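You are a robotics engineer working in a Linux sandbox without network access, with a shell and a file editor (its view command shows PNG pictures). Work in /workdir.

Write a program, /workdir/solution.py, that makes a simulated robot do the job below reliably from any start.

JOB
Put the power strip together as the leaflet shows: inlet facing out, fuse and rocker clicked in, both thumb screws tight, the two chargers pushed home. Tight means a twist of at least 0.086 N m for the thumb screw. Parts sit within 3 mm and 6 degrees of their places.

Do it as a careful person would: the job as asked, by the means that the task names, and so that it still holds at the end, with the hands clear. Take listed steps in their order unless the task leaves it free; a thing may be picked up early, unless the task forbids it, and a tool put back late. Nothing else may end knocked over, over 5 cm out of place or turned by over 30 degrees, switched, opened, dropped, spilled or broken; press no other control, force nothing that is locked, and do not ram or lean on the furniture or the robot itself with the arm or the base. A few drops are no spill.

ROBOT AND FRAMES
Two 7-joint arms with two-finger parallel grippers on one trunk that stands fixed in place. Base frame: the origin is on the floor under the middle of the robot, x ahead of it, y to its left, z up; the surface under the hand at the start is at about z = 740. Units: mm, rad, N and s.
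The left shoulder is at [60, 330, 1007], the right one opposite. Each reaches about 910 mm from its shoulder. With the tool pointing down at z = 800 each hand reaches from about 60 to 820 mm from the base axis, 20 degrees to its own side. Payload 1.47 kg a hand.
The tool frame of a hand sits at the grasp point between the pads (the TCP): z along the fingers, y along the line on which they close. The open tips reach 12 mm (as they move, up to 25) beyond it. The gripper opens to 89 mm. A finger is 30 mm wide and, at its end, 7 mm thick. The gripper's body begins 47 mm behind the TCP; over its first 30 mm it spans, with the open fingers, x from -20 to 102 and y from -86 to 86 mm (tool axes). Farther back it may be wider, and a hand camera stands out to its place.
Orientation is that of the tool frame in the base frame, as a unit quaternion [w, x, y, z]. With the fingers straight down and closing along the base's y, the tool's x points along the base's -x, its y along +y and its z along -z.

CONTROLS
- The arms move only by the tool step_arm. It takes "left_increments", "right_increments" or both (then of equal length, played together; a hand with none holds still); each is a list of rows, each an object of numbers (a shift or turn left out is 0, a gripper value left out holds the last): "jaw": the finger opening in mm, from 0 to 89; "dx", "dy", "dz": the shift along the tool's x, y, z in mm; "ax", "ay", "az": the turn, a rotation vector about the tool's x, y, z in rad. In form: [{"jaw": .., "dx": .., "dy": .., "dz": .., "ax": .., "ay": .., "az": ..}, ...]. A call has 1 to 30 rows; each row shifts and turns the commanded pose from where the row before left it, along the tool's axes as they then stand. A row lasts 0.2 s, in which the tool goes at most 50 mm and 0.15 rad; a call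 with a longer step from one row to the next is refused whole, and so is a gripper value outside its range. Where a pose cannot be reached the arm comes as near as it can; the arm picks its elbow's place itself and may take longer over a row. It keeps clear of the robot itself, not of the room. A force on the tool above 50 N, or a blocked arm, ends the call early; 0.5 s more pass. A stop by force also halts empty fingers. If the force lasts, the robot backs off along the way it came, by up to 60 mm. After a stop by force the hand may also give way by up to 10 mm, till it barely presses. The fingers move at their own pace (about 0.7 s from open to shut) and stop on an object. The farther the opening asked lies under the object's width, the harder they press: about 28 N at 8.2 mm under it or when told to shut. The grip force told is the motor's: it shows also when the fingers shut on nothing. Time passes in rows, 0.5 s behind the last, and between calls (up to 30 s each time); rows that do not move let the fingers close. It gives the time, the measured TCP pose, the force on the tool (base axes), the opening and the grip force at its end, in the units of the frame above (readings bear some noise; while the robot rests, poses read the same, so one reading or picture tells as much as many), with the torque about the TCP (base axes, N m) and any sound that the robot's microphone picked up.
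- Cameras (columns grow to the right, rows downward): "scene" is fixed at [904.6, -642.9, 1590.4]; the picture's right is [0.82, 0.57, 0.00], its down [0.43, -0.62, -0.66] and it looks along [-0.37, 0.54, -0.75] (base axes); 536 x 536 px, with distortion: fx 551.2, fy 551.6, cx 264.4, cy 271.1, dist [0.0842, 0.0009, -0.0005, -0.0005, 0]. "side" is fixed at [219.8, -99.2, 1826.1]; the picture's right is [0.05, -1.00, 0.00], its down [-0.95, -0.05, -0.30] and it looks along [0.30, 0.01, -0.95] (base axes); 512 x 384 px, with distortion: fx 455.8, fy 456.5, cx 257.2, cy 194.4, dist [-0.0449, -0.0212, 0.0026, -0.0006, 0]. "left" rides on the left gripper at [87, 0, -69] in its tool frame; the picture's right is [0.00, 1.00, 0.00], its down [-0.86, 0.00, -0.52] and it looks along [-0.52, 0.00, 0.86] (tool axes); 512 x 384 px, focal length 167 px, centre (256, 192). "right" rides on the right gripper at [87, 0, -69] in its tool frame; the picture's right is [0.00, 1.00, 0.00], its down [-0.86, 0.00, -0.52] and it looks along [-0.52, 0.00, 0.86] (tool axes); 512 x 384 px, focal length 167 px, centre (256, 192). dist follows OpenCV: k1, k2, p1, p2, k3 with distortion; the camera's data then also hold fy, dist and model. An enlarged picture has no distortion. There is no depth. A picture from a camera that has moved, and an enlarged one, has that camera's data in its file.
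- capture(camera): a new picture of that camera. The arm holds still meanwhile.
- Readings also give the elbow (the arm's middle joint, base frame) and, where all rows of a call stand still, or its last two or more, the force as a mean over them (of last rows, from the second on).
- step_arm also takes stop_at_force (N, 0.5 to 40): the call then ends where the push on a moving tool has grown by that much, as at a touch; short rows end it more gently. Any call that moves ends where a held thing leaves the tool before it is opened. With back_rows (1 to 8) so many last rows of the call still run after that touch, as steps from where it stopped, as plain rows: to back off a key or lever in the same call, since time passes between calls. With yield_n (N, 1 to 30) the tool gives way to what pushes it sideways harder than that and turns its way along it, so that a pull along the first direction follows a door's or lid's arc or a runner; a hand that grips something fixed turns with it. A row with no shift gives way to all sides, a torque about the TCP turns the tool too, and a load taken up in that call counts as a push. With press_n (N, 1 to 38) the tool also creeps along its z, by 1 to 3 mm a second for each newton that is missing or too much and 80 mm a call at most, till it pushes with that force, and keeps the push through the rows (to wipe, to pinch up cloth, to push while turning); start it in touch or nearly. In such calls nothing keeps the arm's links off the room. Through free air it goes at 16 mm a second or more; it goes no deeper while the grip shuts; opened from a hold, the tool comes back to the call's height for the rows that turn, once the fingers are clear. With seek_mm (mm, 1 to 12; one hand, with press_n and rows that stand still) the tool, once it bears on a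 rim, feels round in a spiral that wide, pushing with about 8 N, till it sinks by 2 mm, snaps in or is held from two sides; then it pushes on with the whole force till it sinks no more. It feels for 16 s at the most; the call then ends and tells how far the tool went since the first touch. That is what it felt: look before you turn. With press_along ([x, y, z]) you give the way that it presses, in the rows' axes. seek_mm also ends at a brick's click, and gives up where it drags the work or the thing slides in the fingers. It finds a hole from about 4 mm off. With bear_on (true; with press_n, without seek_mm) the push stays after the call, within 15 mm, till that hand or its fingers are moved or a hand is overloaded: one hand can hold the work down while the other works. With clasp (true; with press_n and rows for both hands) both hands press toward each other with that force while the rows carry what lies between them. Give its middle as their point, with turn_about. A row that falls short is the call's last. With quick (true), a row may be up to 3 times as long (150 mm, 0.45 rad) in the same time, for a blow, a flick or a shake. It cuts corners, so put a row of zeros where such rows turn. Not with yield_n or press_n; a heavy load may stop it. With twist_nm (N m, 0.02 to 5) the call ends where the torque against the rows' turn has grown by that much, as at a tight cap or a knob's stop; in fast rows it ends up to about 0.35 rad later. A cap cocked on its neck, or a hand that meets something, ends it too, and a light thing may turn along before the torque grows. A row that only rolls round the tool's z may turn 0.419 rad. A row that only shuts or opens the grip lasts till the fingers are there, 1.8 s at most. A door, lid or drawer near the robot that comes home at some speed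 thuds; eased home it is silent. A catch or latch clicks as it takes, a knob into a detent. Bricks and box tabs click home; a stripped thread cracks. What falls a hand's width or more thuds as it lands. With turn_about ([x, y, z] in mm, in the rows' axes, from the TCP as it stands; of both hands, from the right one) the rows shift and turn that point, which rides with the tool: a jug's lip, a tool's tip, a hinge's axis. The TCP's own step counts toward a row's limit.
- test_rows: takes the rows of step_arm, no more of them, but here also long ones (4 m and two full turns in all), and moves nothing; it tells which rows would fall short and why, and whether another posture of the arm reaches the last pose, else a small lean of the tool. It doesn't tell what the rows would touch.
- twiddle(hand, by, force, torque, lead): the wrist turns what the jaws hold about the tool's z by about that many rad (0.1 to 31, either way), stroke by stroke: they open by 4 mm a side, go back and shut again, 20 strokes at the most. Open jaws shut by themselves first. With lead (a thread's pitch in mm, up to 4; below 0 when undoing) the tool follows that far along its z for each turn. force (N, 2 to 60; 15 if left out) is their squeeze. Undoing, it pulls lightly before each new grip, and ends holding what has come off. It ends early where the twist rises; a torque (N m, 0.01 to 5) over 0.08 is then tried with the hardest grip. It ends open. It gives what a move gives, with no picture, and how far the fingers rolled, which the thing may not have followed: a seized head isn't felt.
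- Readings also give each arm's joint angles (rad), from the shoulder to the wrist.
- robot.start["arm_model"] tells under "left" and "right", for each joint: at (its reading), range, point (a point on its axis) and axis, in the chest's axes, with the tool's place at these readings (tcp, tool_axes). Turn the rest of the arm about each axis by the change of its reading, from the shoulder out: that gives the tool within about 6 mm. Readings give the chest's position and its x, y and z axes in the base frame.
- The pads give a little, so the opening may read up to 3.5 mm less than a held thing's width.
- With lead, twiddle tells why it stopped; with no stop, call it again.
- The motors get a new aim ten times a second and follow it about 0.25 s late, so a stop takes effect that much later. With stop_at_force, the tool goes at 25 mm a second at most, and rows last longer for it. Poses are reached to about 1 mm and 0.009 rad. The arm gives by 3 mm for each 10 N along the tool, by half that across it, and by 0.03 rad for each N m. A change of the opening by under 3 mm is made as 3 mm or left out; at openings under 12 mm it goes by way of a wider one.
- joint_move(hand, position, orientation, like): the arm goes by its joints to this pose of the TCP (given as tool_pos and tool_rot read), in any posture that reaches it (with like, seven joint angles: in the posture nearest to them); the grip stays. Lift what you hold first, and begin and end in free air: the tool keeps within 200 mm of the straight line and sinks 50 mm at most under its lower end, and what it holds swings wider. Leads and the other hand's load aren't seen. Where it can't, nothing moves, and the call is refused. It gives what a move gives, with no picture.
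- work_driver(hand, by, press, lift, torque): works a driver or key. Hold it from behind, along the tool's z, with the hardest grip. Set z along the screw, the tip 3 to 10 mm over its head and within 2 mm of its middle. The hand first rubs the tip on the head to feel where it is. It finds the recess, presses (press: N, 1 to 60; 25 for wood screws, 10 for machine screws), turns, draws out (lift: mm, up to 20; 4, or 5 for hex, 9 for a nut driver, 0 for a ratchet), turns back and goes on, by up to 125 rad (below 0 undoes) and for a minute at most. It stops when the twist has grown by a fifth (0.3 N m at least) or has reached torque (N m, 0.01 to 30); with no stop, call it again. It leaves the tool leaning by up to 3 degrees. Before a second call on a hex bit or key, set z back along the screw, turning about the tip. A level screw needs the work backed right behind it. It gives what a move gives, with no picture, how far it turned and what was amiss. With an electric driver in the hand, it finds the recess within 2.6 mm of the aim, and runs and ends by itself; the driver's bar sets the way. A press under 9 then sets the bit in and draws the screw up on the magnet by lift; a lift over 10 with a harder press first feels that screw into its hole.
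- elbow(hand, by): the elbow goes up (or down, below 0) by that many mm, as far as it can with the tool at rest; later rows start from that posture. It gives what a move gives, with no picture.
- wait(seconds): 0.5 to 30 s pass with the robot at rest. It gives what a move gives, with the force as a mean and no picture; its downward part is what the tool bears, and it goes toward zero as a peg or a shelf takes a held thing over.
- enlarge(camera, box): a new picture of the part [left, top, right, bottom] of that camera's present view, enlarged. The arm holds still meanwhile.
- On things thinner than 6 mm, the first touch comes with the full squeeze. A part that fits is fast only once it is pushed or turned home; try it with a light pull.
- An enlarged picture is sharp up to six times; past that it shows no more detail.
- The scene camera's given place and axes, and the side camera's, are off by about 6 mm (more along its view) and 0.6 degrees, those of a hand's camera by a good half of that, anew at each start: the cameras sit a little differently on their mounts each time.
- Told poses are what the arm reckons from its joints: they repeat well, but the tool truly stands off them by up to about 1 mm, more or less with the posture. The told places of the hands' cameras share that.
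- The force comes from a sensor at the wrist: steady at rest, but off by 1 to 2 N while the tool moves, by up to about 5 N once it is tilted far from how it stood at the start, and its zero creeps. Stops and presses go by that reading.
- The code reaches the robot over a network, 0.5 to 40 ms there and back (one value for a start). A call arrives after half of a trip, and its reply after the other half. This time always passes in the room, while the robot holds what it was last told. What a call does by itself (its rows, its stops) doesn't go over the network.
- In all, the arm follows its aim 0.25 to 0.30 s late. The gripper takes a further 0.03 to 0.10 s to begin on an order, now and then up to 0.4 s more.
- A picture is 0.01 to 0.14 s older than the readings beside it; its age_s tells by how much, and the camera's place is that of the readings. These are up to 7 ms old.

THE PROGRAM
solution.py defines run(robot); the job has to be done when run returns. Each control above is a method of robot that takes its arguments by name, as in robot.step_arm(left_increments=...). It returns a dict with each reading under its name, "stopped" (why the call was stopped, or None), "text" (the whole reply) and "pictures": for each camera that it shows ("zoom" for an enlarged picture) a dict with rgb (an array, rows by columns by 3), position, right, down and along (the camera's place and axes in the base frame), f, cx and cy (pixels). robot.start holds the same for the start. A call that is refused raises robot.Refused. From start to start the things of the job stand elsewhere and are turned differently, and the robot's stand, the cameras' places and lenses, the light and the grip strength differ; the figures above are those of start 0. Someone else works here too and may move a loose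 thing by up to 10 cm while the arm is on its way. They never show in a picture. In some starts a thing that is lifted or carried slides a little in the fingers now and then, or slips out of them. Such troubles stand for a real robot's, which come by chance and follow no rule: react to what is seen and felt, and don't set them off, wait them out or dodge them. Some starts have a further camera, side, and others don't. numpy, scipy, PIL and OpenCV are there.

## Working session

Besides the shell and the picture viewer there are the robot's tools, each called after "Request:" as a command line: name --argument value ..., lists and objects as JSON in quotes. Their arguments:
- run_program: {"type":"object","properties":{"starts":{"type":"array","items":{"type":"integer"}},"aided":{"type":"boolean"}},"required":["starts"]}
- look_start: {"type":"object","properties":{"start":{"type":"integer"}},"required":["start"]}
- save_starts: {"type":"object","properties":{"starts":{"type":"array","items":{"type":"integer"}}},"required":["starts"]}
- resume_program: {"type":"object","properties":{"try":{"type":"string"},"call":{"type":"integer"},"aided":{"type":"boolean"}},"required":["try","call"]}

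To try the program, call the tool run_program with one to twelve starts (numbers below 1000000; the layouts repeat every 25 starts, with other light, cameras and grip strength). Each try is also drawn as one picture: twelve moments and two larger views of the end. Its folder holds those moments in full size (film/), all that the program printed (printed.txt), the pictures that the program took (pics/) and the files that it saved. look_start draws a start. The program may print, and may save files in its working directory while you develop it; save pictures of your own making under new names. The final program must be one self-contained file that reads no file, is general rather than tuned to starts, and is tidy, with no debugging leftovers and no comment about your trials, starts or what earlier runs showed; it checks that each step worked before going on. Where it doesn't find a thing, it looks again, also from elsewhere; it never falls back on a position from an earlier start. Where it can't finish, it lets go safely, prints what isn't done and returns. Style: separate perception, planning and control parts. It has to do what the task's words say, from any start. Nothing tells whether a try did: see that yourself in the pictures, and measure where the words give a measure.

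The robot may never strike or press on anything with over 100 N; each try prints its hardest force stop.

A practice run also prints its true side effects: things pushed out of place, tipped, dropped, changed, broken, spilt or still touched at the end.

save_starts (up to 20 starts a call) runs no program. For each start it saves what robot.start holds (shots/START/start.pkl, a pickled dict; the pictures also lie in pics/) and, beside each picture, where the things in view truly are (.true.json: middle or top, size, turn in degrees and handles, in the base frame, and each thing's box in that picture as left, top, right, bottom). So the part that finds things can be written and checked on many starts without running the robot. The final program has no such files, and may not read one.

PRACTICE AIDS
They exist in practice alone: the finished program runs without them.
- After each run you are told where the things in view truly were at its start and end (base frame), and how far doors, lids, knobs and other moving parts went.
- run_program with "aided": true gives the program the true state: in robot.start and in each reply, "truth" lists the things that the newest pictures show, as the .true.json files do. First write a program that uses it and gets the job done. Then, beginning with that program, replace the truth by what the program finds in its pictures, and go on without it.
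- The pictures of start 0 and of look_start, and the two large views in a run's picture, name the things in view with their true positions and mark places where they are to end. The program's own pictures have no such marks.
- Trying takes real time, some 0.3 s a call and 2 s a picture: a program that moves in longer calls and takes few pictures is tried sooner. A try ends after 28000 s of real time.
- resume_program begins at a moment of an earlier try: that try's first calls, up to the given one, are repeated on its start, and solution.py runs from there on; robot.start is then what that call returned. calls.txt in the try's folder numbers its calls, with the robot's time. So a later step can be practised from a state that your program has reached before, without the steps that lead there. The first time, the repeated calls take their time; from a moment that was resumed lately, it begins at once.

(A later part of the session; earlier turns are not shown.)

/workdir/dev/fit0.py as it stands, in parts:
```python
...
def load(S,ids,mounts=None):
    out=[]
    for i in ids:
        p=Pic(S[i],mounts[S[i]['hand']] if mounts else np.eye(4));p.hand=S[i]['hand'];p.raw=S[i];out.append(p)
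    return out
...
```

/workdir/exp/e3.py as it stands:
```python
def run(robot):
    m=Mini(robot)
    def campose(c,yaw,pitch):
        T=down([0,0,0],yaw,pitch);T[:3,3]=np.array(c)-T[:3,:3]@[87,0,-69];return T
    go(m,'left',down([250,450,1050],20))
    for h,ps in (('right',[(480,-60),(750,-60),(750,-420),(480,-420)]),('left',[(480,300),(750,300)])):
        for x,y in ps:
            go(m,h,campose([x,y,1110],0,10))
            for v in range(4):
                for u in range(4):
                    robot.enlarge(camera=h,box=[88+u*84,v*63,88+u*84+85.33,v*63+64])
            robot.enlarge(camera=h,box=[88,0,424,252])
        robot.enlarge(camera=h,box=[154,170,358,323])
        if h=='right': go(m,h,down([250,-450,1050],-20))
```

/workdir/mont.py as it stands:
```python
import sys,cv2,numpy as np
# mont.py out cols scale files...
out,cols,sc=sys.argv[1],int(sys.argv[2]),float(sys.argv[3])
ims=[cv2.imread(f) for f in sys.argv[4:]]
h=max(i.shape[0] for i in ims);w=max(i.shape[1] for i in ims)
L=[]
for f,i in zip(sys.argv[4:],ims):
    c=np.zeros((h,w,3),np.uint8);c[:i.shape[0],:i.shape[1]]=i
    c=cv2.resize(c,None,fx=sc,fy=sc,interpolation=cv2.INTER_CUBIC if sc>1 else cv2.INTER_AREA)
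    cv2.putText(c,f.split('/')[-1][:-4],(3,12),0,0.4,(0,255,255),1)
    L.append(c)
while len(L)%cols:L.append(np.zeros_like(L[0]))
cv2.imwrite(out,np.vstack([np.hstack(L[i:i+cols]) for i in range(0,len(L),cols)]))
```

Request:
run_program --starts '[101,228,354,406,532,659,712,840,916,1017,1120,1224]'

```text
start 101: the program ran to its end; ended at 22 s after 112 calls; force stops 0; side effects: none; picture: runs/006_start101/film.png
truly, at the start (base frame, mm): copper earth bar middle [682.0, 200.0, 757.0], turned -84.0 degrees; brass contact rail middle [791.0, 61.0, 750.0], turned 3.0 degrees; brass contact rail middle [763.0, 190.0, 758.0], turned -90.0 degrees; mains inlet middle [558.0, 79.0, 752.0], turned 98.0 degrees; switch block middle [619.0, -157.0, 759.0], turned 83.0 degrees; socket cup middle [623.0, -449.0, 758.0], turned 104.0 degrees; socket cup middle [745.0, -458.0, 758.0], turned -77.0 degrees; socket cup middle [693.0, -546.0, 758.0], turned 160.0 degrees; socket cup middle [592.0, -525.0, 758.0], turned 27.0 degrees; strip cover middle [818.0, -175.0, 756.0], turned -104.0 degrees; cartridge fuse middle [581.0, -198.0, 743.0], turned -81.0 degrees; red rocker middle [557.0, -240.0, 748.0], turned -129.0 degrees; thumb screw middle [529.0, 191.0, 749.0], turned 64.0 degrees; thumb screw middle [620.0, -49.0, 749.0], turned -83.0 degrees; green charger middle [855.0, 166.0, 758.0], turned 53.0 degrees; yellow charger middle [607.0, 12.0, 758.0], turned -155.0 degrees
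truly, at the end (base frame, mm): copper earth bar middle [682.0, 200.0, 757.0], turned -84.0 degrees; brass contact rail middle [791.0, 61.0, 750.0], turned 3.0 degrees; brass contact rail middle [763.0, 190.0, 758.0], turned -90.0 degrees; mains inlet middle [558.0, 79.0, 752.0], turned 98.0 degrees; switch block middle [619.0, -157.0, 759.0], turned 83.0 degrees; socket cup middle [623.0, -449.0, 758.0], turned 104.0 degrees; socket cup middle [745.0, -458.0, 758.0], turned -77.0 degrees; socket cup middle [693.0, -546.0, 758.0], turned 160.0 degrees; socket cup middle [592.0, -525.0, 758.0], turned 27.0 degrees; strip cover middle [818.0, -175.0, 756.0], turned -104.0 degrees; cartridge fuse middle [581.0, -198.0, 743.0], turned -81.0 degrees; red rocker middle [557.0, -240.0, 748.0], turned -129.0 degrees; thumb screw middle [529.0, 191.0, 749.0], turned 64.0 degrees; thumb screw middle [620.0, -49.0, 749.0], turned -83.0 degrees; green charger middle [855.0, 166.0, 758.0], turned 53.0 degrees; yellow charger middle [607.0, 12.0, 758.0], turned -155.0 degrees

start 228: the program ran to its end; ended at 20 s after 112 calls; force stops 0; side effects: none; picture: runs/006_start228/film.png
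truly, at the start (base frame, mm): copper earth bar middle [272.0, 53.0, 749.0], turned 86.0 degrees; brass contact rail middle [448.0, 229.0, 758.0], turned -92.0 degrees; brass contact rail middle [554.0, 137.0, 750.0], turned -115.0 degrees; mains inlet middle [311.0, -246.0, 752.0], turned -17.0 degrees; switch block middle [331.0, 50.0, 759.0], turned 26.0 degrees; socket cup middle [510.0, -372.0, 758.0], turned -47.0 degrees; socket cup middle [461.0, -297.0, 758.0], turned -99.0 degrees; socket cup middle [299.0, -386.0, 758.0], turned 50.0 degrees; socket cup middle [623.0, -357.0, 758.0], turned 38.0 degrees; strip cover middle [548.0, -140.0, 756.0], turned -85.0 degrees; cartridge fuse middle [350.0, -171.0, 743.0], turned -69.0 degrees; red rocker middle [283.0, -127.0, 748.0], turned 44.0 degrees; thumb screw middle [393.0, 360.0, 749.0], turned -56.0 degrees; thumb screw middle [277.0, 246.0, 749.0], turned -17.0 degrees; green charger middle [300.0, 349.0, 758.0], turned -134.0 degrees; yellow charger middle [675.0, 314.0, 758.0], turned 89.0 degrees
truly, at the end (base frame, mm): copper earth bar middle [272.0, 53.0, 749.0], turned 86.0 degrees; brass contact rail middle [448.0, 229.0, 758.0], turned -92.0 degrees; brass contact rail middle [554.0, 137.0, 750.0], turned -115.0 degrees; mains inlet middle [311.0, -246.0, 752.0], turned -17.0 degrees; switch block middle [331.0, 50.0, 759.0], turned 26.0 degrees; socket cup middle [510.0, -372.0, 758.0], turned -47.0 degrees; socket cup middle [461.0, -297.0, 758.0], turned -99.0 degrees; socket cup middle [299.0, -386.0, 758.0], turned 50.0 degrees; socket cup middle [623.0, -357.0, 758.0], turned 38.0 degrees; strip cover middle [548.0, -140.0, 756.0], turned -85.0 degrees; cartridge fuse middle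 [350.0, -171.0, 743.0], turned -69.0 degrees; red rocker middle [283.0, -127.0, 748.0], turned 44.0 degrees; thumb screw middle [393.0, 360.0, 749.0], turned -56.0 degrees; thumb screw middle [277.0, 246.0, 749.0], turned -17.0 degrees; green charger middle [300.0, 349.0, 758.0], turned -134.0 degrees; yellow charger middle [675.0, 314.0, 758.0], turned 89.0 degrees

start 354: the program ran to its end; ended at 25 s after 112 calls; force stops 0; side effects: none; picture: runs/006_start354/film.png
truly, at the start (base frame, mm): copper earth bar middle [894.0, 163.0, 749.0], turned 159.0 degrees; brass contact rail middle [630.0, 213.0, 758.0], turned 95.0 degrees; brass contact rail middle [692.0, 90.0, 758.0], turned -6.0 degrees; mains inlet middle [561.0, -167.0, 752.0], turned -9.0 degrees; switch block middle [454.0, -186.0, 759.0], turned 14.0 degrees; socket cup middle [526.0, -375.0, 758.0], turned 63.0 degrees; socket cup middle [662.0, -484.0, 758.0], turned 64.0 degrees; socket cup middle [641.0, -344.0, 758.0], turned -117.0 degrees; socket cup middle [610.0, -600.0, 758.0], turned -74.0 degrees; strip cover middle [776.0, -236.0, 756.0], turned -89.0 degrees; cartridge fuse middle [504.0, -78.0, 743.0], turned -69.0 degrees; red rocker middle [508.0, -294.0, 748.0], turned 130.0 degrees; thumb screw middle [725.0, 69.0, 749.0], turned -169.0 degrees; thumb screw middle [453.0, 81.0, 749.0], turned -66.0 degrees; green charger middle [497.0, 151.0, 758.0], turned 8.0 degrees; yellow charger middle [515.0, 3.0, 758.0], turned 54.0 degrees
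truly, at the end (base frame, mm): copper earth bar middle [894.0, 163.0, 749.0], turned 159.0 degrees; brass contact rail middle [630.0, 213.0, 758.0], turned 95.0 degrees; brass contact rail middle [692.0, 90.0, 758.0], turned -6.0 degrees; mains inlet middle [561.0, -167.0, 752.0], turned -9.0 degrees; switch block middle [454.0, -186.0, 759.0], turned 14.0 degrees; socket cup middle [526.0, -375.0, 758.0], turned 63.0 degrees; socket cup middle [662.0, -484.0, 758.0], turned 64.0 degrees; socket cup middle [641.0, -344.0, 758.0], turned -117.0 degrees; socket cup middle [610.0, -600.0, 758.0], turned -74.0 degrees; strip cover middle [776.0, -236.0, 756.0], turned -89.0 degrees; cartridge fuse middle [504.0, -78.0, 743.0], turned -69.0 degrees; red rocker middle [508.0, -294.0, 748.0], turned 130.0 degrees; thumb screw middle [725.0, 69.0, 749.0], turned -169.0 degrees; thumb screw middle [453.0, 81.0, 749.0], turned -66.0 degrees; green charger middle [497.0, 151.0, 758.0], turned 8.0 degrees; yellow charger middle [515.0, 3.0, 758.0], turned 54.0 degrees

start 406: the program ran to its end; ended at 24 s after 112 calls; force stops 0; side effects: none; picture: runs/006_start406/film.png
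truly, at the start (base frame, mm): copper earth bar middle [525.0, 240.0, 757.0], turned -90.0 degrees; brass contact rail middle [563.0, 244.0, 758.0], turned -95.0 degrees; brass contact rail middle [699.0, 191.0, 755.0], turned -171.0 degrees; mains inlet middle [469.0, -119.0, 752.0], turned 134.0 degrees; switch block middle [700.0, 137.0, 759.0], turned -4.0 degrees; socket cup middle [493.0, -312.0, 758.0], turned 97.0 degrees; socket cup middle [445.0, -390.0, 758.0], turned -106.0 degrees; socket cup middle [569.0, -352.0, 758.0], turned -68.0 degrees; socket cup middle [697.0, -334.0, 758.0], turned -161.0 degrees; strip cover middle [676.0, -95.0, 756.0], turned -85.0 degrees; cartridge fuse middle [439.0, 16.0, 743.0], turned -66.0 degrees; red rocker middle [372.0, -190.0, 748.0], turned 75.0 degrees; thumb screw middle [638.0, -101.0, 749.0], turned -174.0 degrees; thumb screw middle [415.0, 254.0, 749.0], turned -23.0 degrees; green charger middle [622.0, 121.0, 758.0], turned -84.0 degrees; yellow charger middle [454.0, 79.0, 758.0], turned -146.0 degrees
truly, at the end (base frame, mm): copper earth bar middle [525.0, 240.0, 757.0], turned -90.0 degrees; brass contact rail middle [563.0, 244.0, 758.0], turned -95.0 degrees; brass contact rail middle [699.0, 191.0, 755.0], turned -171.0 degrees; mains inlet middle [469.0, -119.0, 752.0], turned 134.0 degrees; switch block middle [700.0, 137.0, 759.0], turned -4.0 degrees; socket cup middle [493.0, -312.0, 758.0], turned 97.0 degrees; socket cup middle [445.0, -390.0, 758.0], turned -106.0 degrees; socket cup middle [569.0, -352.0, 758.0], turned -68.0 degrees; socket cup middle [697.0, -334.0, 758.0], turned -161.0 degrees; strip cover middle [676.0, -95.0, 756.0], turned -85.0 degrees; cartridge fuse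 middle [439.0, 16.0, 743.0], turned -66.0 degrees; red rocker middle [372.0, -190.0, 748.0], turned 75.0 degrees; thumb screw middle [638.0, -101.0, 749.0], turned -174.0 degrees; thumb screw middle [415.0, 254.0, 749.0], turned -23.0 degrees; green charger middle [622.0, 121.0, 758.0], turned -84.0 degrees; yellow charger middle [454.0, 79.0, 758.0], turned -146.0 degrees

start 532: the program ran to its end; ended at 20 s after 112 calls; force stops 0; side effects: none; picture: runs/006_start532/film.png
truly, at the start (base frame, mm): copper earth bar middle [722.0, 455.0, 757.0], turned 117.0 degrees; brass contact rail middle [861.0, 234.0, 750.0], turned 94.0 degrees; brass contact rail middle [763.0, 255.0, 758.0], turned -89.0 degrees; mains inlet middle [619.0, 119.0, 752.0], turned 63.0 degrees; switch block middle [527.0, 144.0, 759.0], turned -53.0 degrees; socket cup middle [766.0, -198.0, 758.0], turned -92.0 degrees; socket cup middle [601.0, -91.0, 758.0], turned -177.0 degrees; socket cup middle [608.0, -161.0, 758.0], turned 88.0 degrees; socket cup middle [800.0, -346.0, 758.0], turned 2.0 degrees; strip cover middle [838.0, -48.0, 756.0], turned -88.0 degrees; cartridge fuse middle [548.0, 88.0, 743.0], turned -68.0 degrees; red rocker middle [548.0, -251.0, 748.0], turned 179.0 degrees; thumb screw middle [699.0, 329.0, 757.0], turned -104.0 degrees; thumb screw middle [549.0, 463.0, 749.0], turned -108.0 degrees; green charger middle [533.0, 350.0, 758.0], turned -112.0 degrees; yellow charger middle [573.0, 218.0, 758.0], turned -34.0 degrees
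truly, at the end (base frame, mm): copper earth bar middle [722.0, 455.0, 757.0], turned 117.0 degrees; brass contact rail middle [861.0, 234.0, 750.0], turned 94.0 degrees; brass contact rail middle [763.0, 255.0, 758.0], turned -89.0 degrees; mains inlet middle [619.0, 119.0, 752.0], turned 63.0 degrees; switch block middle [527.0, 144.0, 759.0], turned -53.0 degrees; socket cup middle [766.0, -198.0, 758.0], turned -92.0 degrees; socket cup middle [601.0, -91.0, 758.0], turned -177.0 degrees; socket cup middle [608.0, -161.0, 758.0], turned 88.0 degrees; socket cup middle [800.0, -346.0, 758.0], turned 2.0 degrees; strip cover middle [838.0, -48.0, 756.0], turned -88.0 degrees; cartridge fuse middle [548.0, 88.0, 743.0], turned -68.0 degrees; red rocker middle [548.0, -251.0, 748.0], turned 179.0 degrees; thumb screw middle [699.0, 329.0, 757.0], turned -104.0 degrees; thumb screw middle [549.0, 463.0, 749.0], turned -108.0 degrees; green charger middle [533.0, 350.0, 758.0], turned -112.0 degrees; yellow charger middle [573.0, 218.0, 758.0], turned -34.0 degrees

start 659: the program ran to its end; ended at 19 s after 112 calls; force stops 0; side effects: none; picture: runs/006_start659/film.png
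truly, at the start (base frame, mm): copper earth bar middle [675.0, 290.0, 757.0], turned -90.0 degrees; brass contact rail middle [771.0, 437.0, 750.0], turned 164.0 degrees; brass contact rail middle [812.0, 344.0, 756.0], turned 18.0 degrees; mains inlet middle [534.0, 288.0, 752.0], turned 95.0 degrees; switch block middle [602.0, 45.0, 759.0], turned -79.0 degrees; socket cup middle [521.0, -289.0, 758.0], turned 99.0 degrees; socket cup middle [672.0, -276.0, 758.0], turned 120.0 degrees; socket cup middle [525.0, -81.0, 758.0], turned -146.0 degrees; socket cup middle [682.0, -380.0, 758.0], turned -112.0 degrees; strip cover middle [810.0, -28.0, 756.0], turned -87.0 degrees; cartridge fuse middle [581.0, 6.0, 743.0], turned -115.0 degrees; red rocker middle [573.0, 150.0, 748.0], turned 157.0 degrees; thumb screw middle [763.0, 232.0, 757.0], turned -56.0 degrees; thumb screw middle [822.0, 165.0, 749.0], turned 74.0 degrees; green charger middle [514.0, 107.0, 758.0], turned -112.0 degrees; yellow charger middle [559.0, 213.0, 758.0], turned -100.0 degrees
truly, at the end (base frame, mm): copper earth bar middle [675.0, 290.0, 757.0], turned -90.0 degrees; brass contact rail middle [771.0, 437.0, 750.0], turned 164.0 degrees; brass contact rail middle [812.0, 344.0, 756.0], turned 18.0 degrees; mains inlet middle [534.0, 288.0, 752.0], turned 95.0 degrees; switch block middle [602.0, 45.0, 759.0], turned -79.0 degrees; socket cup middle [521.0, -289.0, 758.0], turned 99.0 degrees; socket cup middle [672.0, -276.0, 758.0], turned 120.0 degrees; socket cup middle [525.0, -81.0, 758.0], turned -146.0 degrees; socket cup middle [682.0, -380.0, 758.0], turned -112.0 degrees; strip cover middle [810.0, -28.0, 756.0], turned -87.0 degrees; cartridge fuse middle [581.0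, 6.0, 743.0], turned -115.0 degrees; red rocker middle [573.0, 150.0, 748.0], turned 157.0 degrees; thumb screw middle [763.0, 232.0, 757.0], turned -56.0 degrees; thumb screw middle [822.0, 165.0, 749.0], turned 74.0 degrees; green charger middle [514.0, 107.0, 758.0], turned -112.0 degrees; yellow charger middle [559.0, 213.0, 758.0], turned -100.0 degrees

start 712: the program ran to its end; ended at 21 s after 112 calls; force stops 0; side effects: none; picture: runs/006_start712/film.png
truly, at the start (base frame, mm): copper earth bar middle [609.0, 280.0, 755.0], turned 91.0 degrees; brass contact rail middle [652.0, 192.0, 758.0], turned 85.0 degrees; brass contact rail middle [745.0, 232.0, 750.0], turned -65.0 degrees; mains inlet middle [486.0, 62.0, 752.0], turned 142.0 degrees; switch block middle [527.0, -38.0, 759.0], turned -30.0 degrees; socket cup middle [585.0, -465.0, 758.0], turned 138.0 degrees; socket cup middle [737.0, -485.0, 758.0], turned -89.0 degrees; socket cup middle [551.0, -249.0, 758.0], turned -12.0 degrees; socket cup middle [549.0, -333.0, 758.0], turned -14.0 degrees; strip cover middle [774.0, -268.0, 756.0], turned -74.0 degrees; cartridge fuse middle [476.0, -220.0, 743.0], turned -97.0 degrees; red rocker middle [571.0, -399.0, 748.0], turned -176.0 degrees; thumb screw middle [748.0, -9.0, 749.0], turned 143.0 degrees; thumb screw middle [572.0, -152.0, 749.0], turned -43.0 degrees; green charger middle [800.0, -53.0, 758.0], turned -149.0 degrees; yellow charger middle [483.0, -121.0, 758.0], turned -83.0 degrees
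truly, at the end (base frame, mm): copper earth bar middle [609.0, 280.0, 755.0], turned 91.0 degrees; brass contact rail middle [652.0, 192.0, 758.0], turned 85.0 degrees; brass contact rail middle [745.0, 232.0, 750.0], turned -65.0 degrees; mains inlet middle [486.0, 62.0, 752.0], turned 142.0 degrees; switch block middle [527.0, -38.0, 759.0], turned -30.0 degrees; socket cup middle [585.0, -465.0, 758.0], turned 138.0 degrees; socket cup middle [737.0, -485.0, 758.0], turned -89.0 degrees; socket cup middle [551.0, -249.0, 758.0], turned -12.0 degrees; socket cup middle [549.0, -333.0, 758.0], turned -14.0 degrees; strip cover middle [774.0, -268.0, 756.0], turned -74.0 degrees; cartridge fuse middle [476.0, -220.0, 743.0], turned -97.0 degrees; red rocker middle [571.0, -399.0, 748.0], turned -176.0 degrees; thumb screw middle [748.0, -9.0, 749.0], turned 143.0 degrees; thumb screw middle [572.0, -152.0, 749.0], turned -43.0 degrees; green charger middle [800.0, -53.0, 758.0], turned -149.0 degrees; yellow charger middle [483.0, -121.0, 758.0], turned -83.0 degrees

start 840: the program ran to its end; ended at 20 s after 112 calls; force stops 0; side effects: none; picture: runs/006_start840/film.png
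truly, at the start (base frame, mm): copper earth bar middle [675.0, 190.0, 757.0], turned -90.0 degrees; brass contact rail middle [719.0, 190.0, 758.0], turned -90.0 degrees; brass contact rail middle [759.0, 160.0, 758.0], turned -103.0 degrees; mains inlet middle [640.0, 355.0, 752.0], turned -67.0 degrees; switch block middle [591.0, -46.0, 759.0], turned 39.0 degrees; socket cup middle [835.0, -403.0, 758.0], turned -99.0 degrees; socket cup middle [571.0, -432.0, 758.0], turned 125.0 degrees; socket cup middle [671.0, -373.0, 758.0], turned -180.0 degrees; socket cup middle [592.0, -318.0, 758.0], turned -83.0 degrees; strip cover middle [841.0, -22.0, 756.0], turned 92.0 degrees; cartridge fuse middle [546.0, -96.0, 743.0], turned -80.0 degrees; red rocker middle [527.0, -180.0, 748.0], turned 156.0 degrees; thumb screw middle [657.0, 180.0, 757.0], turned 83.0 degrees; thumb screw middle [754.0, -44.0, 749.0], turned 21.0 degrees; green charger middle [627.0, 64.0, 763.0], turned -160.0 degrees; yellow charger middle [521.0, 171.0, 758.0], turned -106.0 degrees
truly, at the end (base frame, mm): copper earth bar middle [675.0, 190.0, 757.0], turned -90.0 degrees; brass contact rail middle [719.0, 190.0, 758.0], turned -90.0 degrees; brass contact rail middle [759.0, 160.0, 758.0], turned -103.0 degrees; mains inlet middle [640.0, 355.0, 752.0], turned -67.0 degrees; switch block middle [591.0, -46.0, 759.0], turned 39.0 degrees; socket cup middle [835.0, -403.0, 758.0], turned -99.0 degrees; socket cup middle [571.0, -432.0, 758.0], turned 125.0 degrees; socket cup middle [671.0, -373.0, 758.0], turned -180.0 degrees; socket cup middle [592.0, -318.0, 758.0], turned -83.0 degrees; strip cover middle [841.0, -22.0, 756.0], turned 92.0 degrees; cartridge fuse middle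 [546.0, -96.0, 743.0], turned -80.0 degrees; red rocker middle [527.0, -180.0, 748.0], turned 156.0 degrees; thumb screw middle [657.0, 180.0, 757.0], turned 83.0 degrees; thumb screw middle [754.0, -44.0, 749.0], turned 21.0 degrees; green charger middle [627.0, 64.0, 763.0], turned -160.0 degrees; yellow charger middle [521.0, 171.0, 758.0], turned -106.0 degrees

start 916: the program ran to its end; ended at 24 s after 112 calls; force stops 0; side effects: none; picture: runs/006_start916/film.png
truly, at the start (base frame, mm): copper earth bar middle [701.0, 327.0, 743.0], turned 90.0 degrees; brass contact rail middle [619.0, 290.0, 758.0], turned -90.0 degrees; brass contact rail middle [615.0, 156.0, 750.0], turned -180.0 degrees; mains inlet middle [454.0, -207.0, 752.0], turned -143.0 degrees; switch block middle [435.0, 54.0, 759.0], turned -53.0 degrees; socket cup middle [554.0, -244.0, 758.0], turned 129.0 degrees; socket cup middle [615.0, -329.0, 758.0], turned -91.0 degrees; socket cup middle [504.0, -339.0, 758.0], turned 21.0 degrees; socket cup middle [493.0, -140.0, 758.0], turned 46.0 degrees; strip cover middle [700.0, -107.0, 756.0], turned -87.0 degrees; cartridge fuse middle [428.0, 10.0, 743.0], turned -110.0 degrees; red rocker middle [517.0, 101.0, 748.0], turned -65.0 degrees; thumb screw middle [767.0, 92.0, 749.0], turned -40.0 degrees; thumb screw middle [565.0, 272.0, 757.0], turned -11.0 degrees; green charger middle [548.0, 452.0, 758.0], turned -93.0 degrees; yellow charger middle [446.0, 388.0, 758.0], turned 148.0 degrees
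truly, at the end (base frame, mm): copper earth bar middle [701.0, 327.0, 743.0], turned 90.0 degrees; brass contact rail middle [619.0, 290.0, 758.0], turned -90.0 degrees; brass contact rail middle [615.0, 156.0, 750.0], turned -180.0 degrees; mains inlet middle [454.0, -207.0, 752.0], turned -143.0 degrees; switch block middle [435.0, 54.0, 759.0], turned -53.0 degrees; socket cup middle [554.0, -244.0, 758.0], turned 129.0 degrees; socket cup middle [615.0, -329.0, 758.0], turned -91.0 degrees; socket cup middle [504.0, -339.0, 758.0], turned 21.0 degrees; socket cup middle [493.0, -140.0, 758.0], turned 46.0 degrees; strip cover middle [700.0, -107.0, 756.0], turned -87.0 degrees; cartridge fuse middle [428.0, 10.0, 743.0], turned -110.0 degrees; red rocker middle [517.0, 101.0, 748.0], turned -65.0 degrees; thumb screw middle [767.0, 92.0, 749.0], turned -40.0 degrees; thumb screw middle [565.0, 272.0, 757.0], turned -11.0 degrees; green charger middle [548.0, 452.0, 758.0], turned -93.0 degrees; yellow charger middle [446.0, 388.0, 758.0], turned 148.0 degrees

start 1017: the program ran to its end; ended at 20 s after 112 calls; force stops 0; side effects: none; picture: runs/006_start1017/film.png
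truly, at the start (base frame, mm): copper earth bar middle [577.0, 17.0, 749.0], turned 7.0 degrees; brass contact rail middle [569.0, 140.0, 758.0], turned -90.0 degrees; brass contact rail middle [492.0, 270.0, 756.0], turned -76.0 degrees; mains inlet middle [371.0, 95.0, 752.0], turned 70.0 degrees; switch block middle [461.0, -113.0, 759.0], turned -105.0 degrees; socket cup middle [411.0, -624.0, 758.0], turned 81.0 degrees; socket cup middle [415.0, -317.0, 758.0], turned 4.0 degrees; socket cup middle [556.0, -485.0, 758.0], turned 18.0 degrees; socket cup middle [470.0, -486.0, 758.0], turned -167.0 degrees; strip cover middle [634.0, -194.0, 756.0], turned -98.0 degrees; cartridge fuse middle [419.0, -162.0, 743.0], turned -93.0 degrees; red rocker middle [402.0, -57.0, 748.0], turned -106.0 degrees; thumb screw middle [601.0, 126.0, 757.0], turned -87.0 degrees; thumb screw middle [348.0, -196.0, 749.0], turned -33.0 degrees; green charger middle [688.0, 109.0, 758.0], turned -112.0 degrees; yellow charger middle [389.0, 242.0, 758.0], turned -55.0 degrees
truly, at the end (base frame, mm): copper earth bar middle [577.0, 17.0, 749.0], turned 7.0 degrees; brass contact rail middle [569.0, 140.0, 758.0], turned -90.0 degrees; brass contact rail middle [492.0, 270.0, 756.0], turned -76.0 degrees; mains inlet middle [371.0, 95.0, 752.0], turned 70.0 degrees; switch block middle [461.0, -113.0, 759.0], turned -105.0 degrees; socket cup middle [411.0, -624.0, 758.0], turned 81.0 degrees; socket cup middle [415.0, -317.0, 758.0], turned 4.0 degrees; socket cup middle [556.0, -485.0, 758.0], turned 18.0 degrees; socket cup middle [470.0, -486.0, 758.0], turned -167.0 degrees; strip cover middle [634.0, -194.0, 756.0], turned -98.0 degrees; cartridge fuse middle [419.0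, -162.0, 743.0], turned -93.0 degrees; red rocker middle [402.0, -57.0, 748.0], turned -106.0 degrees; thumb screw middle [601.0, 126.0, 757.0], turned -87.0 degrees; thumb screw middle [348.0, -196.0, 749.0], turned -33.0 degrees; green charger middle [688.0, 109.0, 758.0], turned -112.0 degrees; yellow charger middle [389.0, 242.0, 758.0], turned -55.0 degrees

start 1120: the program ran to its end; ended at 19 s after 112 calls; force stops 0; side effects: none; picture: runs/006_start1120/film.png
truly, at the start (base frame, mm): copper earth bar middle [575.0, 140.0, 757.0], turned -90.0 degrees; brass contact rail middle [619.0, 140.0, 758.0], turned -90.0 degrees; brass contact rail middle [759.0, 101.0, 750.0], turned 76.0 degrees; mains inlet middle [426.0, 248.0, 752.0], turned 114.0 degrees; switch block middle [433.0, 35.0, 759.0], turned 79.0 degrees; socket cup middle [768.0, -477.0, 758.0], turned 143.0 degrees; socket cup middle [546.0, -410.0, 758.0], turned -49.0 degrees; socket cup middle [659.0, -369.0, 758.0], turned 16.0 degrees; socket cup middle [450.0, -379.0, 758.0], turned -70.0 degrees; strip cover middle [738.0, -259.0, 756.0], turned -90.0 degrees; cartridge fuse middle [474.0, -80.0, 743.0], turned -113.0 degrees; red rocker middle [489.0, -284.0, 748.0], turned 21.0 degrees; thumb screw middle [418.0, -184.0, 749.0], turned 26.0 degrees; thumb screw middle [649.0, -247.0, 749.0], turned -125.0 degrees; green charger middle [660.0, 153.0, 766.0], turned -117.0 degrees; yellow charger middle [436.0, 168.0, 758.0], turned 96.0 degrees
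truly, at the end (base frame, mm): copper earth bar middle [575.0, 140.0, 757.0], turned -90.0 degrees; brass contact rail middle [619.0, 140.0, 758.0], turned -90.0 degrees; brass contact rail middle [759.0, 101.0, 750.0], turned 76.0 degrees; mains inlet middle [426.0, 248.0, 752.0], turned 114.0 degrees; switch block middle [433.0, 35.0, 759.0], turned 79.0 degrees; socket cup middle [768.0, -477.0, 758.0], turned 143.0 degrees; socket cup middle [546.0, -410.0, 758.0], turned -49.0 degrees; socket cup middle [659.0, -369.0, 758.0], turned 16.0 degrees; socket cup middle [450.0, -379.0, 758.0], turned -70.0 degrees; strip cover middle [738.0, -259.0, 756.0], turned -90.0 degrees; cartridge fuse middle [474.0, -80.0, 743.0], turned -113.0 degrees; red rocker middle [489.0, -284.0, 748.0], turned 21.0 degrees; thumb screw middle [418.0, -184.0, 749.0], turned 26.0 degrees; thumb screw middle [649.0, -247.0, 749.0], turned -125.0 degrees; green charger middle [660.0, 153.0, 766.0], turned -117.0 degrees; yellow charger middle [436.0, 168.0, 758.0], turned 96.0 degrees

start 1224: the program ran to its end; ended at 21 s after 112 calls; force stops 0; side effects: none; picture: runs/006_start1224/film.png
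truly, at the start (base frame, mm): copper earth bar middle [566.0, 200.0, 757.0], turned -98.0 degrees; brass contact rail middle [634.0, 330.0, 758.0], turned -91.0 degrees; brass contact rail middle [676.0, 172.0, 758.0], turned -84.0 degrees; mains inlet middle [516.0, -4.0, 752.0], turned 150.0 degrees; switch block middle [516.0, -168.0, 759.0], turned 161.0 degrees; socket cup middle [431.0, -138.0, 758.0], turned -175.0 degrees; socket cup middle [463.0, -326.0, 758.0], turned -51.0 degrees; socket cup middle [494.0, -248.0, 758.0], turned -155.0 degrees; socket cup middle [613.0, -381.0, 758.0], turned -165.0 degrees; strip cover middle [706.0, -101.0, 756.0], turned -90.0 degrees; cartridge fuse middle [470.0, -80.0, 753.0], turned -90.0 degrees; red rocker middle [438.0, -1.0, 748.0], turned -163.0 degrees; thumb screw middle [646.0, -37.0, 749.0], turned 147.0 degrees; thumb screw middle [723.0, 312.0, 749.0], turned 115.0 degrees; green charger middle [509.0, 422.0, 758.0], turned 106.0 degrees; yellow charger middle [438.0, 122.0, 758.0], turned 174.0 degrees
truly, at the end (base frame, mm): copper earth bar middle [566.0, 200.0, 757.0], turned -98.0 degrees; brass contact rail middle [634.0, 330.0, 758.0], turned -91.0 degrees; brass contact rail middle [676.0, 172.0, 758.0], turned -84.0 degrees; mains inlet middle [516.0, -4.0, 752.0], turned 150.0 degrees; switch block middle [516.0, -168.0, 759.0], turned 161.0 degrees; socket cup middle [431.0, -138.0, 758.0], turned -175.0 degrees; socket cup middle [463.0, -326.0, 758.0], turned -51.0 degrees; socket cup middle [494.0, -248.0, 758.0], turned -155.0 degrees; socket cup middle [613.0, -381.0, 758.0], turned -165.0 degrees; strip cover middle [706.0, -101.0, 756.0], turned -90.0 degrees; cartridge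 fuse middle [470.0, -80.0, 753.0], turned -90.0 degrees; red rocker middle [438.0, -1.0, 748.0], turned -163.0 degrees; thumb screw middle [646.0, -37.0, 749.0], turned 147.0 degrees; thumb screw middle [723.0, 312.0, 749.0], turned 115.0 degrees; green charger middle [509.0, 422.0, 758.0], turned 106.0 degrees; yellow charger middle [438.0, 122.0, 758.0], turned 174.0 degrees
```

```bash
cd /workdir; du -sh runs; df -h . | tail -1; ls runs; ls runs/*_start101/pics | wc -l
```

```text
406M	runs
/dev/vda        252G  2.0G   80G   3% /
003_start0
004_start0
005_start0
006_start101
006_start1017
006_start1120
006_start1224
006_start228
006_start354
006_start406
006_start532
006_start659
006_start712
006_start840
006_start916
216
```

```bash
cd /workdir
python mont.py v/a.png 3 1 runs/006_start{101,228,354,406,532,659,712,840,916,1017,1120,1224}/pics/034_zoom.png; python - <<'E'
import cv2,glob,numpy as np
L=[]
for s in (101,228,354,406,532,659,712,840,916,1017,1120,1224):
    L.append(cv2.imread(f'/workdir/runs/006_start{s}/pics/{103 if s not in (228,1017) else 86:03d}_zoom.png'))
cv2.imwrite('/workdir/v/b.png',np.vstack([np.hstack(L[i:i+3]) for i in range(0,12,3)]))
E
```

```text
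(no output)
```

View /workdir/v/a.png

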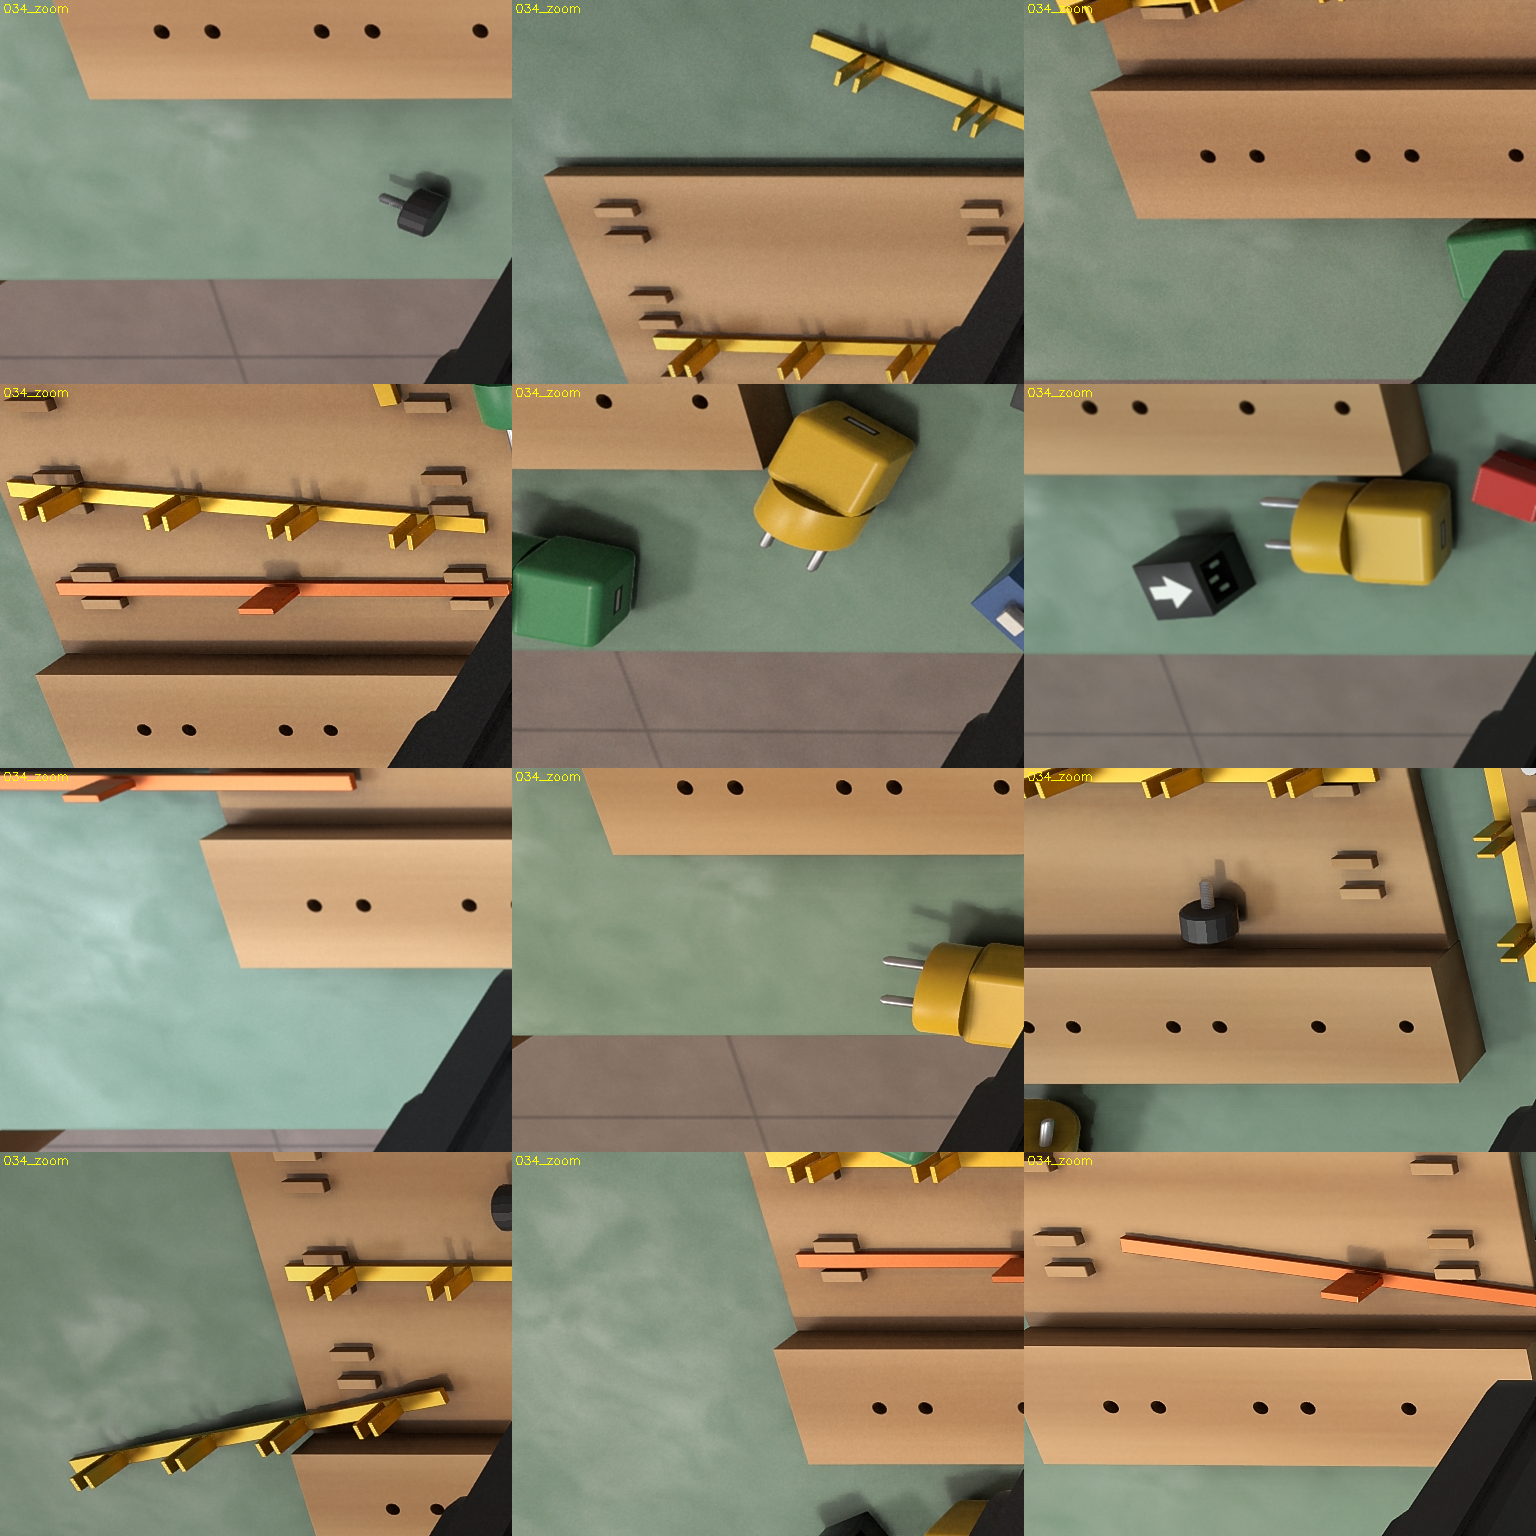

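View /workdir/v/b.png

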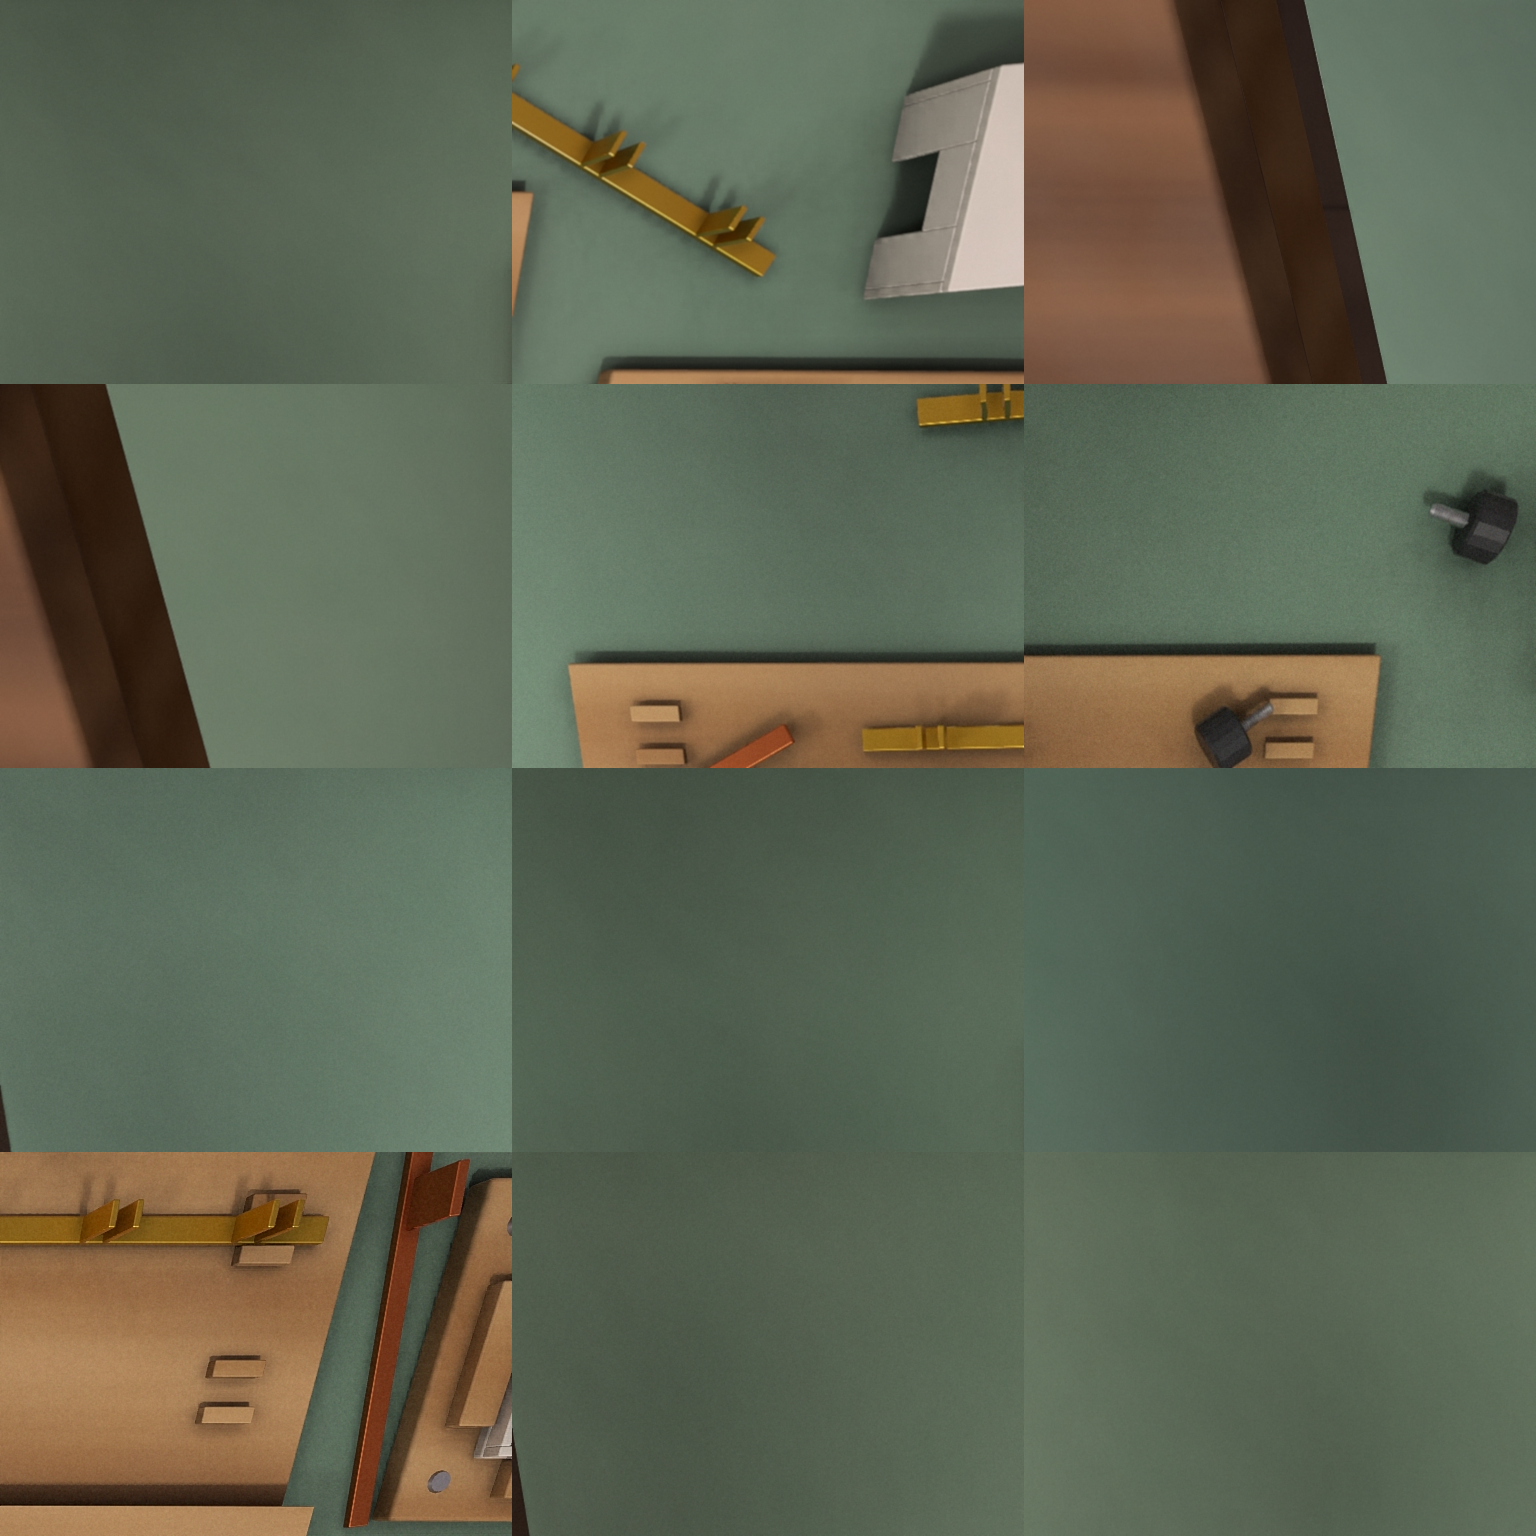

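```bash
cd /workdir; cat > dev/data.py <<'E'
import glob,json,cv2,numpy as np
STARTS=(101,228,354,406,532,659,712,840,916,1017,1120,1224)
def rawpic(f):
    d=json.load(open(f[:-4]+'.json'));d['rgb']=cv2.imread(f)[:,:,::-1].copy();d['file']=f;return d
def zooms(run): return sorted(glob.glob(f'/workdir/runs/{run}/pics/*_zoom.png'))
def truth(s):
    th={}
    for f in glob.glob(f'/workdir/shots/{s%25}/pics/*.true.json'):
        for t in json.load(open(f))['things']: th[(t['name'],tuple(t['centre']))]=t
    return list(th.values())
E
python - <<'E'
exec(open('/workdir/dev/data.py').read())
F=zooms('006_start101');print(len(F))
print([(f[-12:-9],int(rawpic(f)['f']),[int(v) for v in rawpic(f)['position']]) for f in F if rawpic(f)['f']<900])
L=[];M=[]
for s in STARTS:
    F=zooms(f'006_start{s}');L.append(cv2.resize(cv2.imread(F[33]),None,fx=.75,fy=.75,interpolation=cv2.INTER_AREA))
cv2.imwrite('/workdir/v/b.png',np.vstack([np.hstack(L[i:i+4]) for i in range(0,12,4)]))
E
cat runs/006_start101/printed.txt; head -3 runs/006_start101/calls.txt
```

```text
104
[('020', 255, [479, -59, 1109]), ('038', 255, [750, -59, 1109]), ('057', 255, [749, -419, 1109]), ('075', 255, [479, -419, 1109]), ('076', 420, [479, -419, 1109]), ('096', 255, [480, 299, 1109]), ('114', 255, [750, 299, 1110]), ('115', 420, [750, 299, 1110])]
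1 3.6 s joint_move
2 7.9 s joint_move
3 7.9 s enlarge
```

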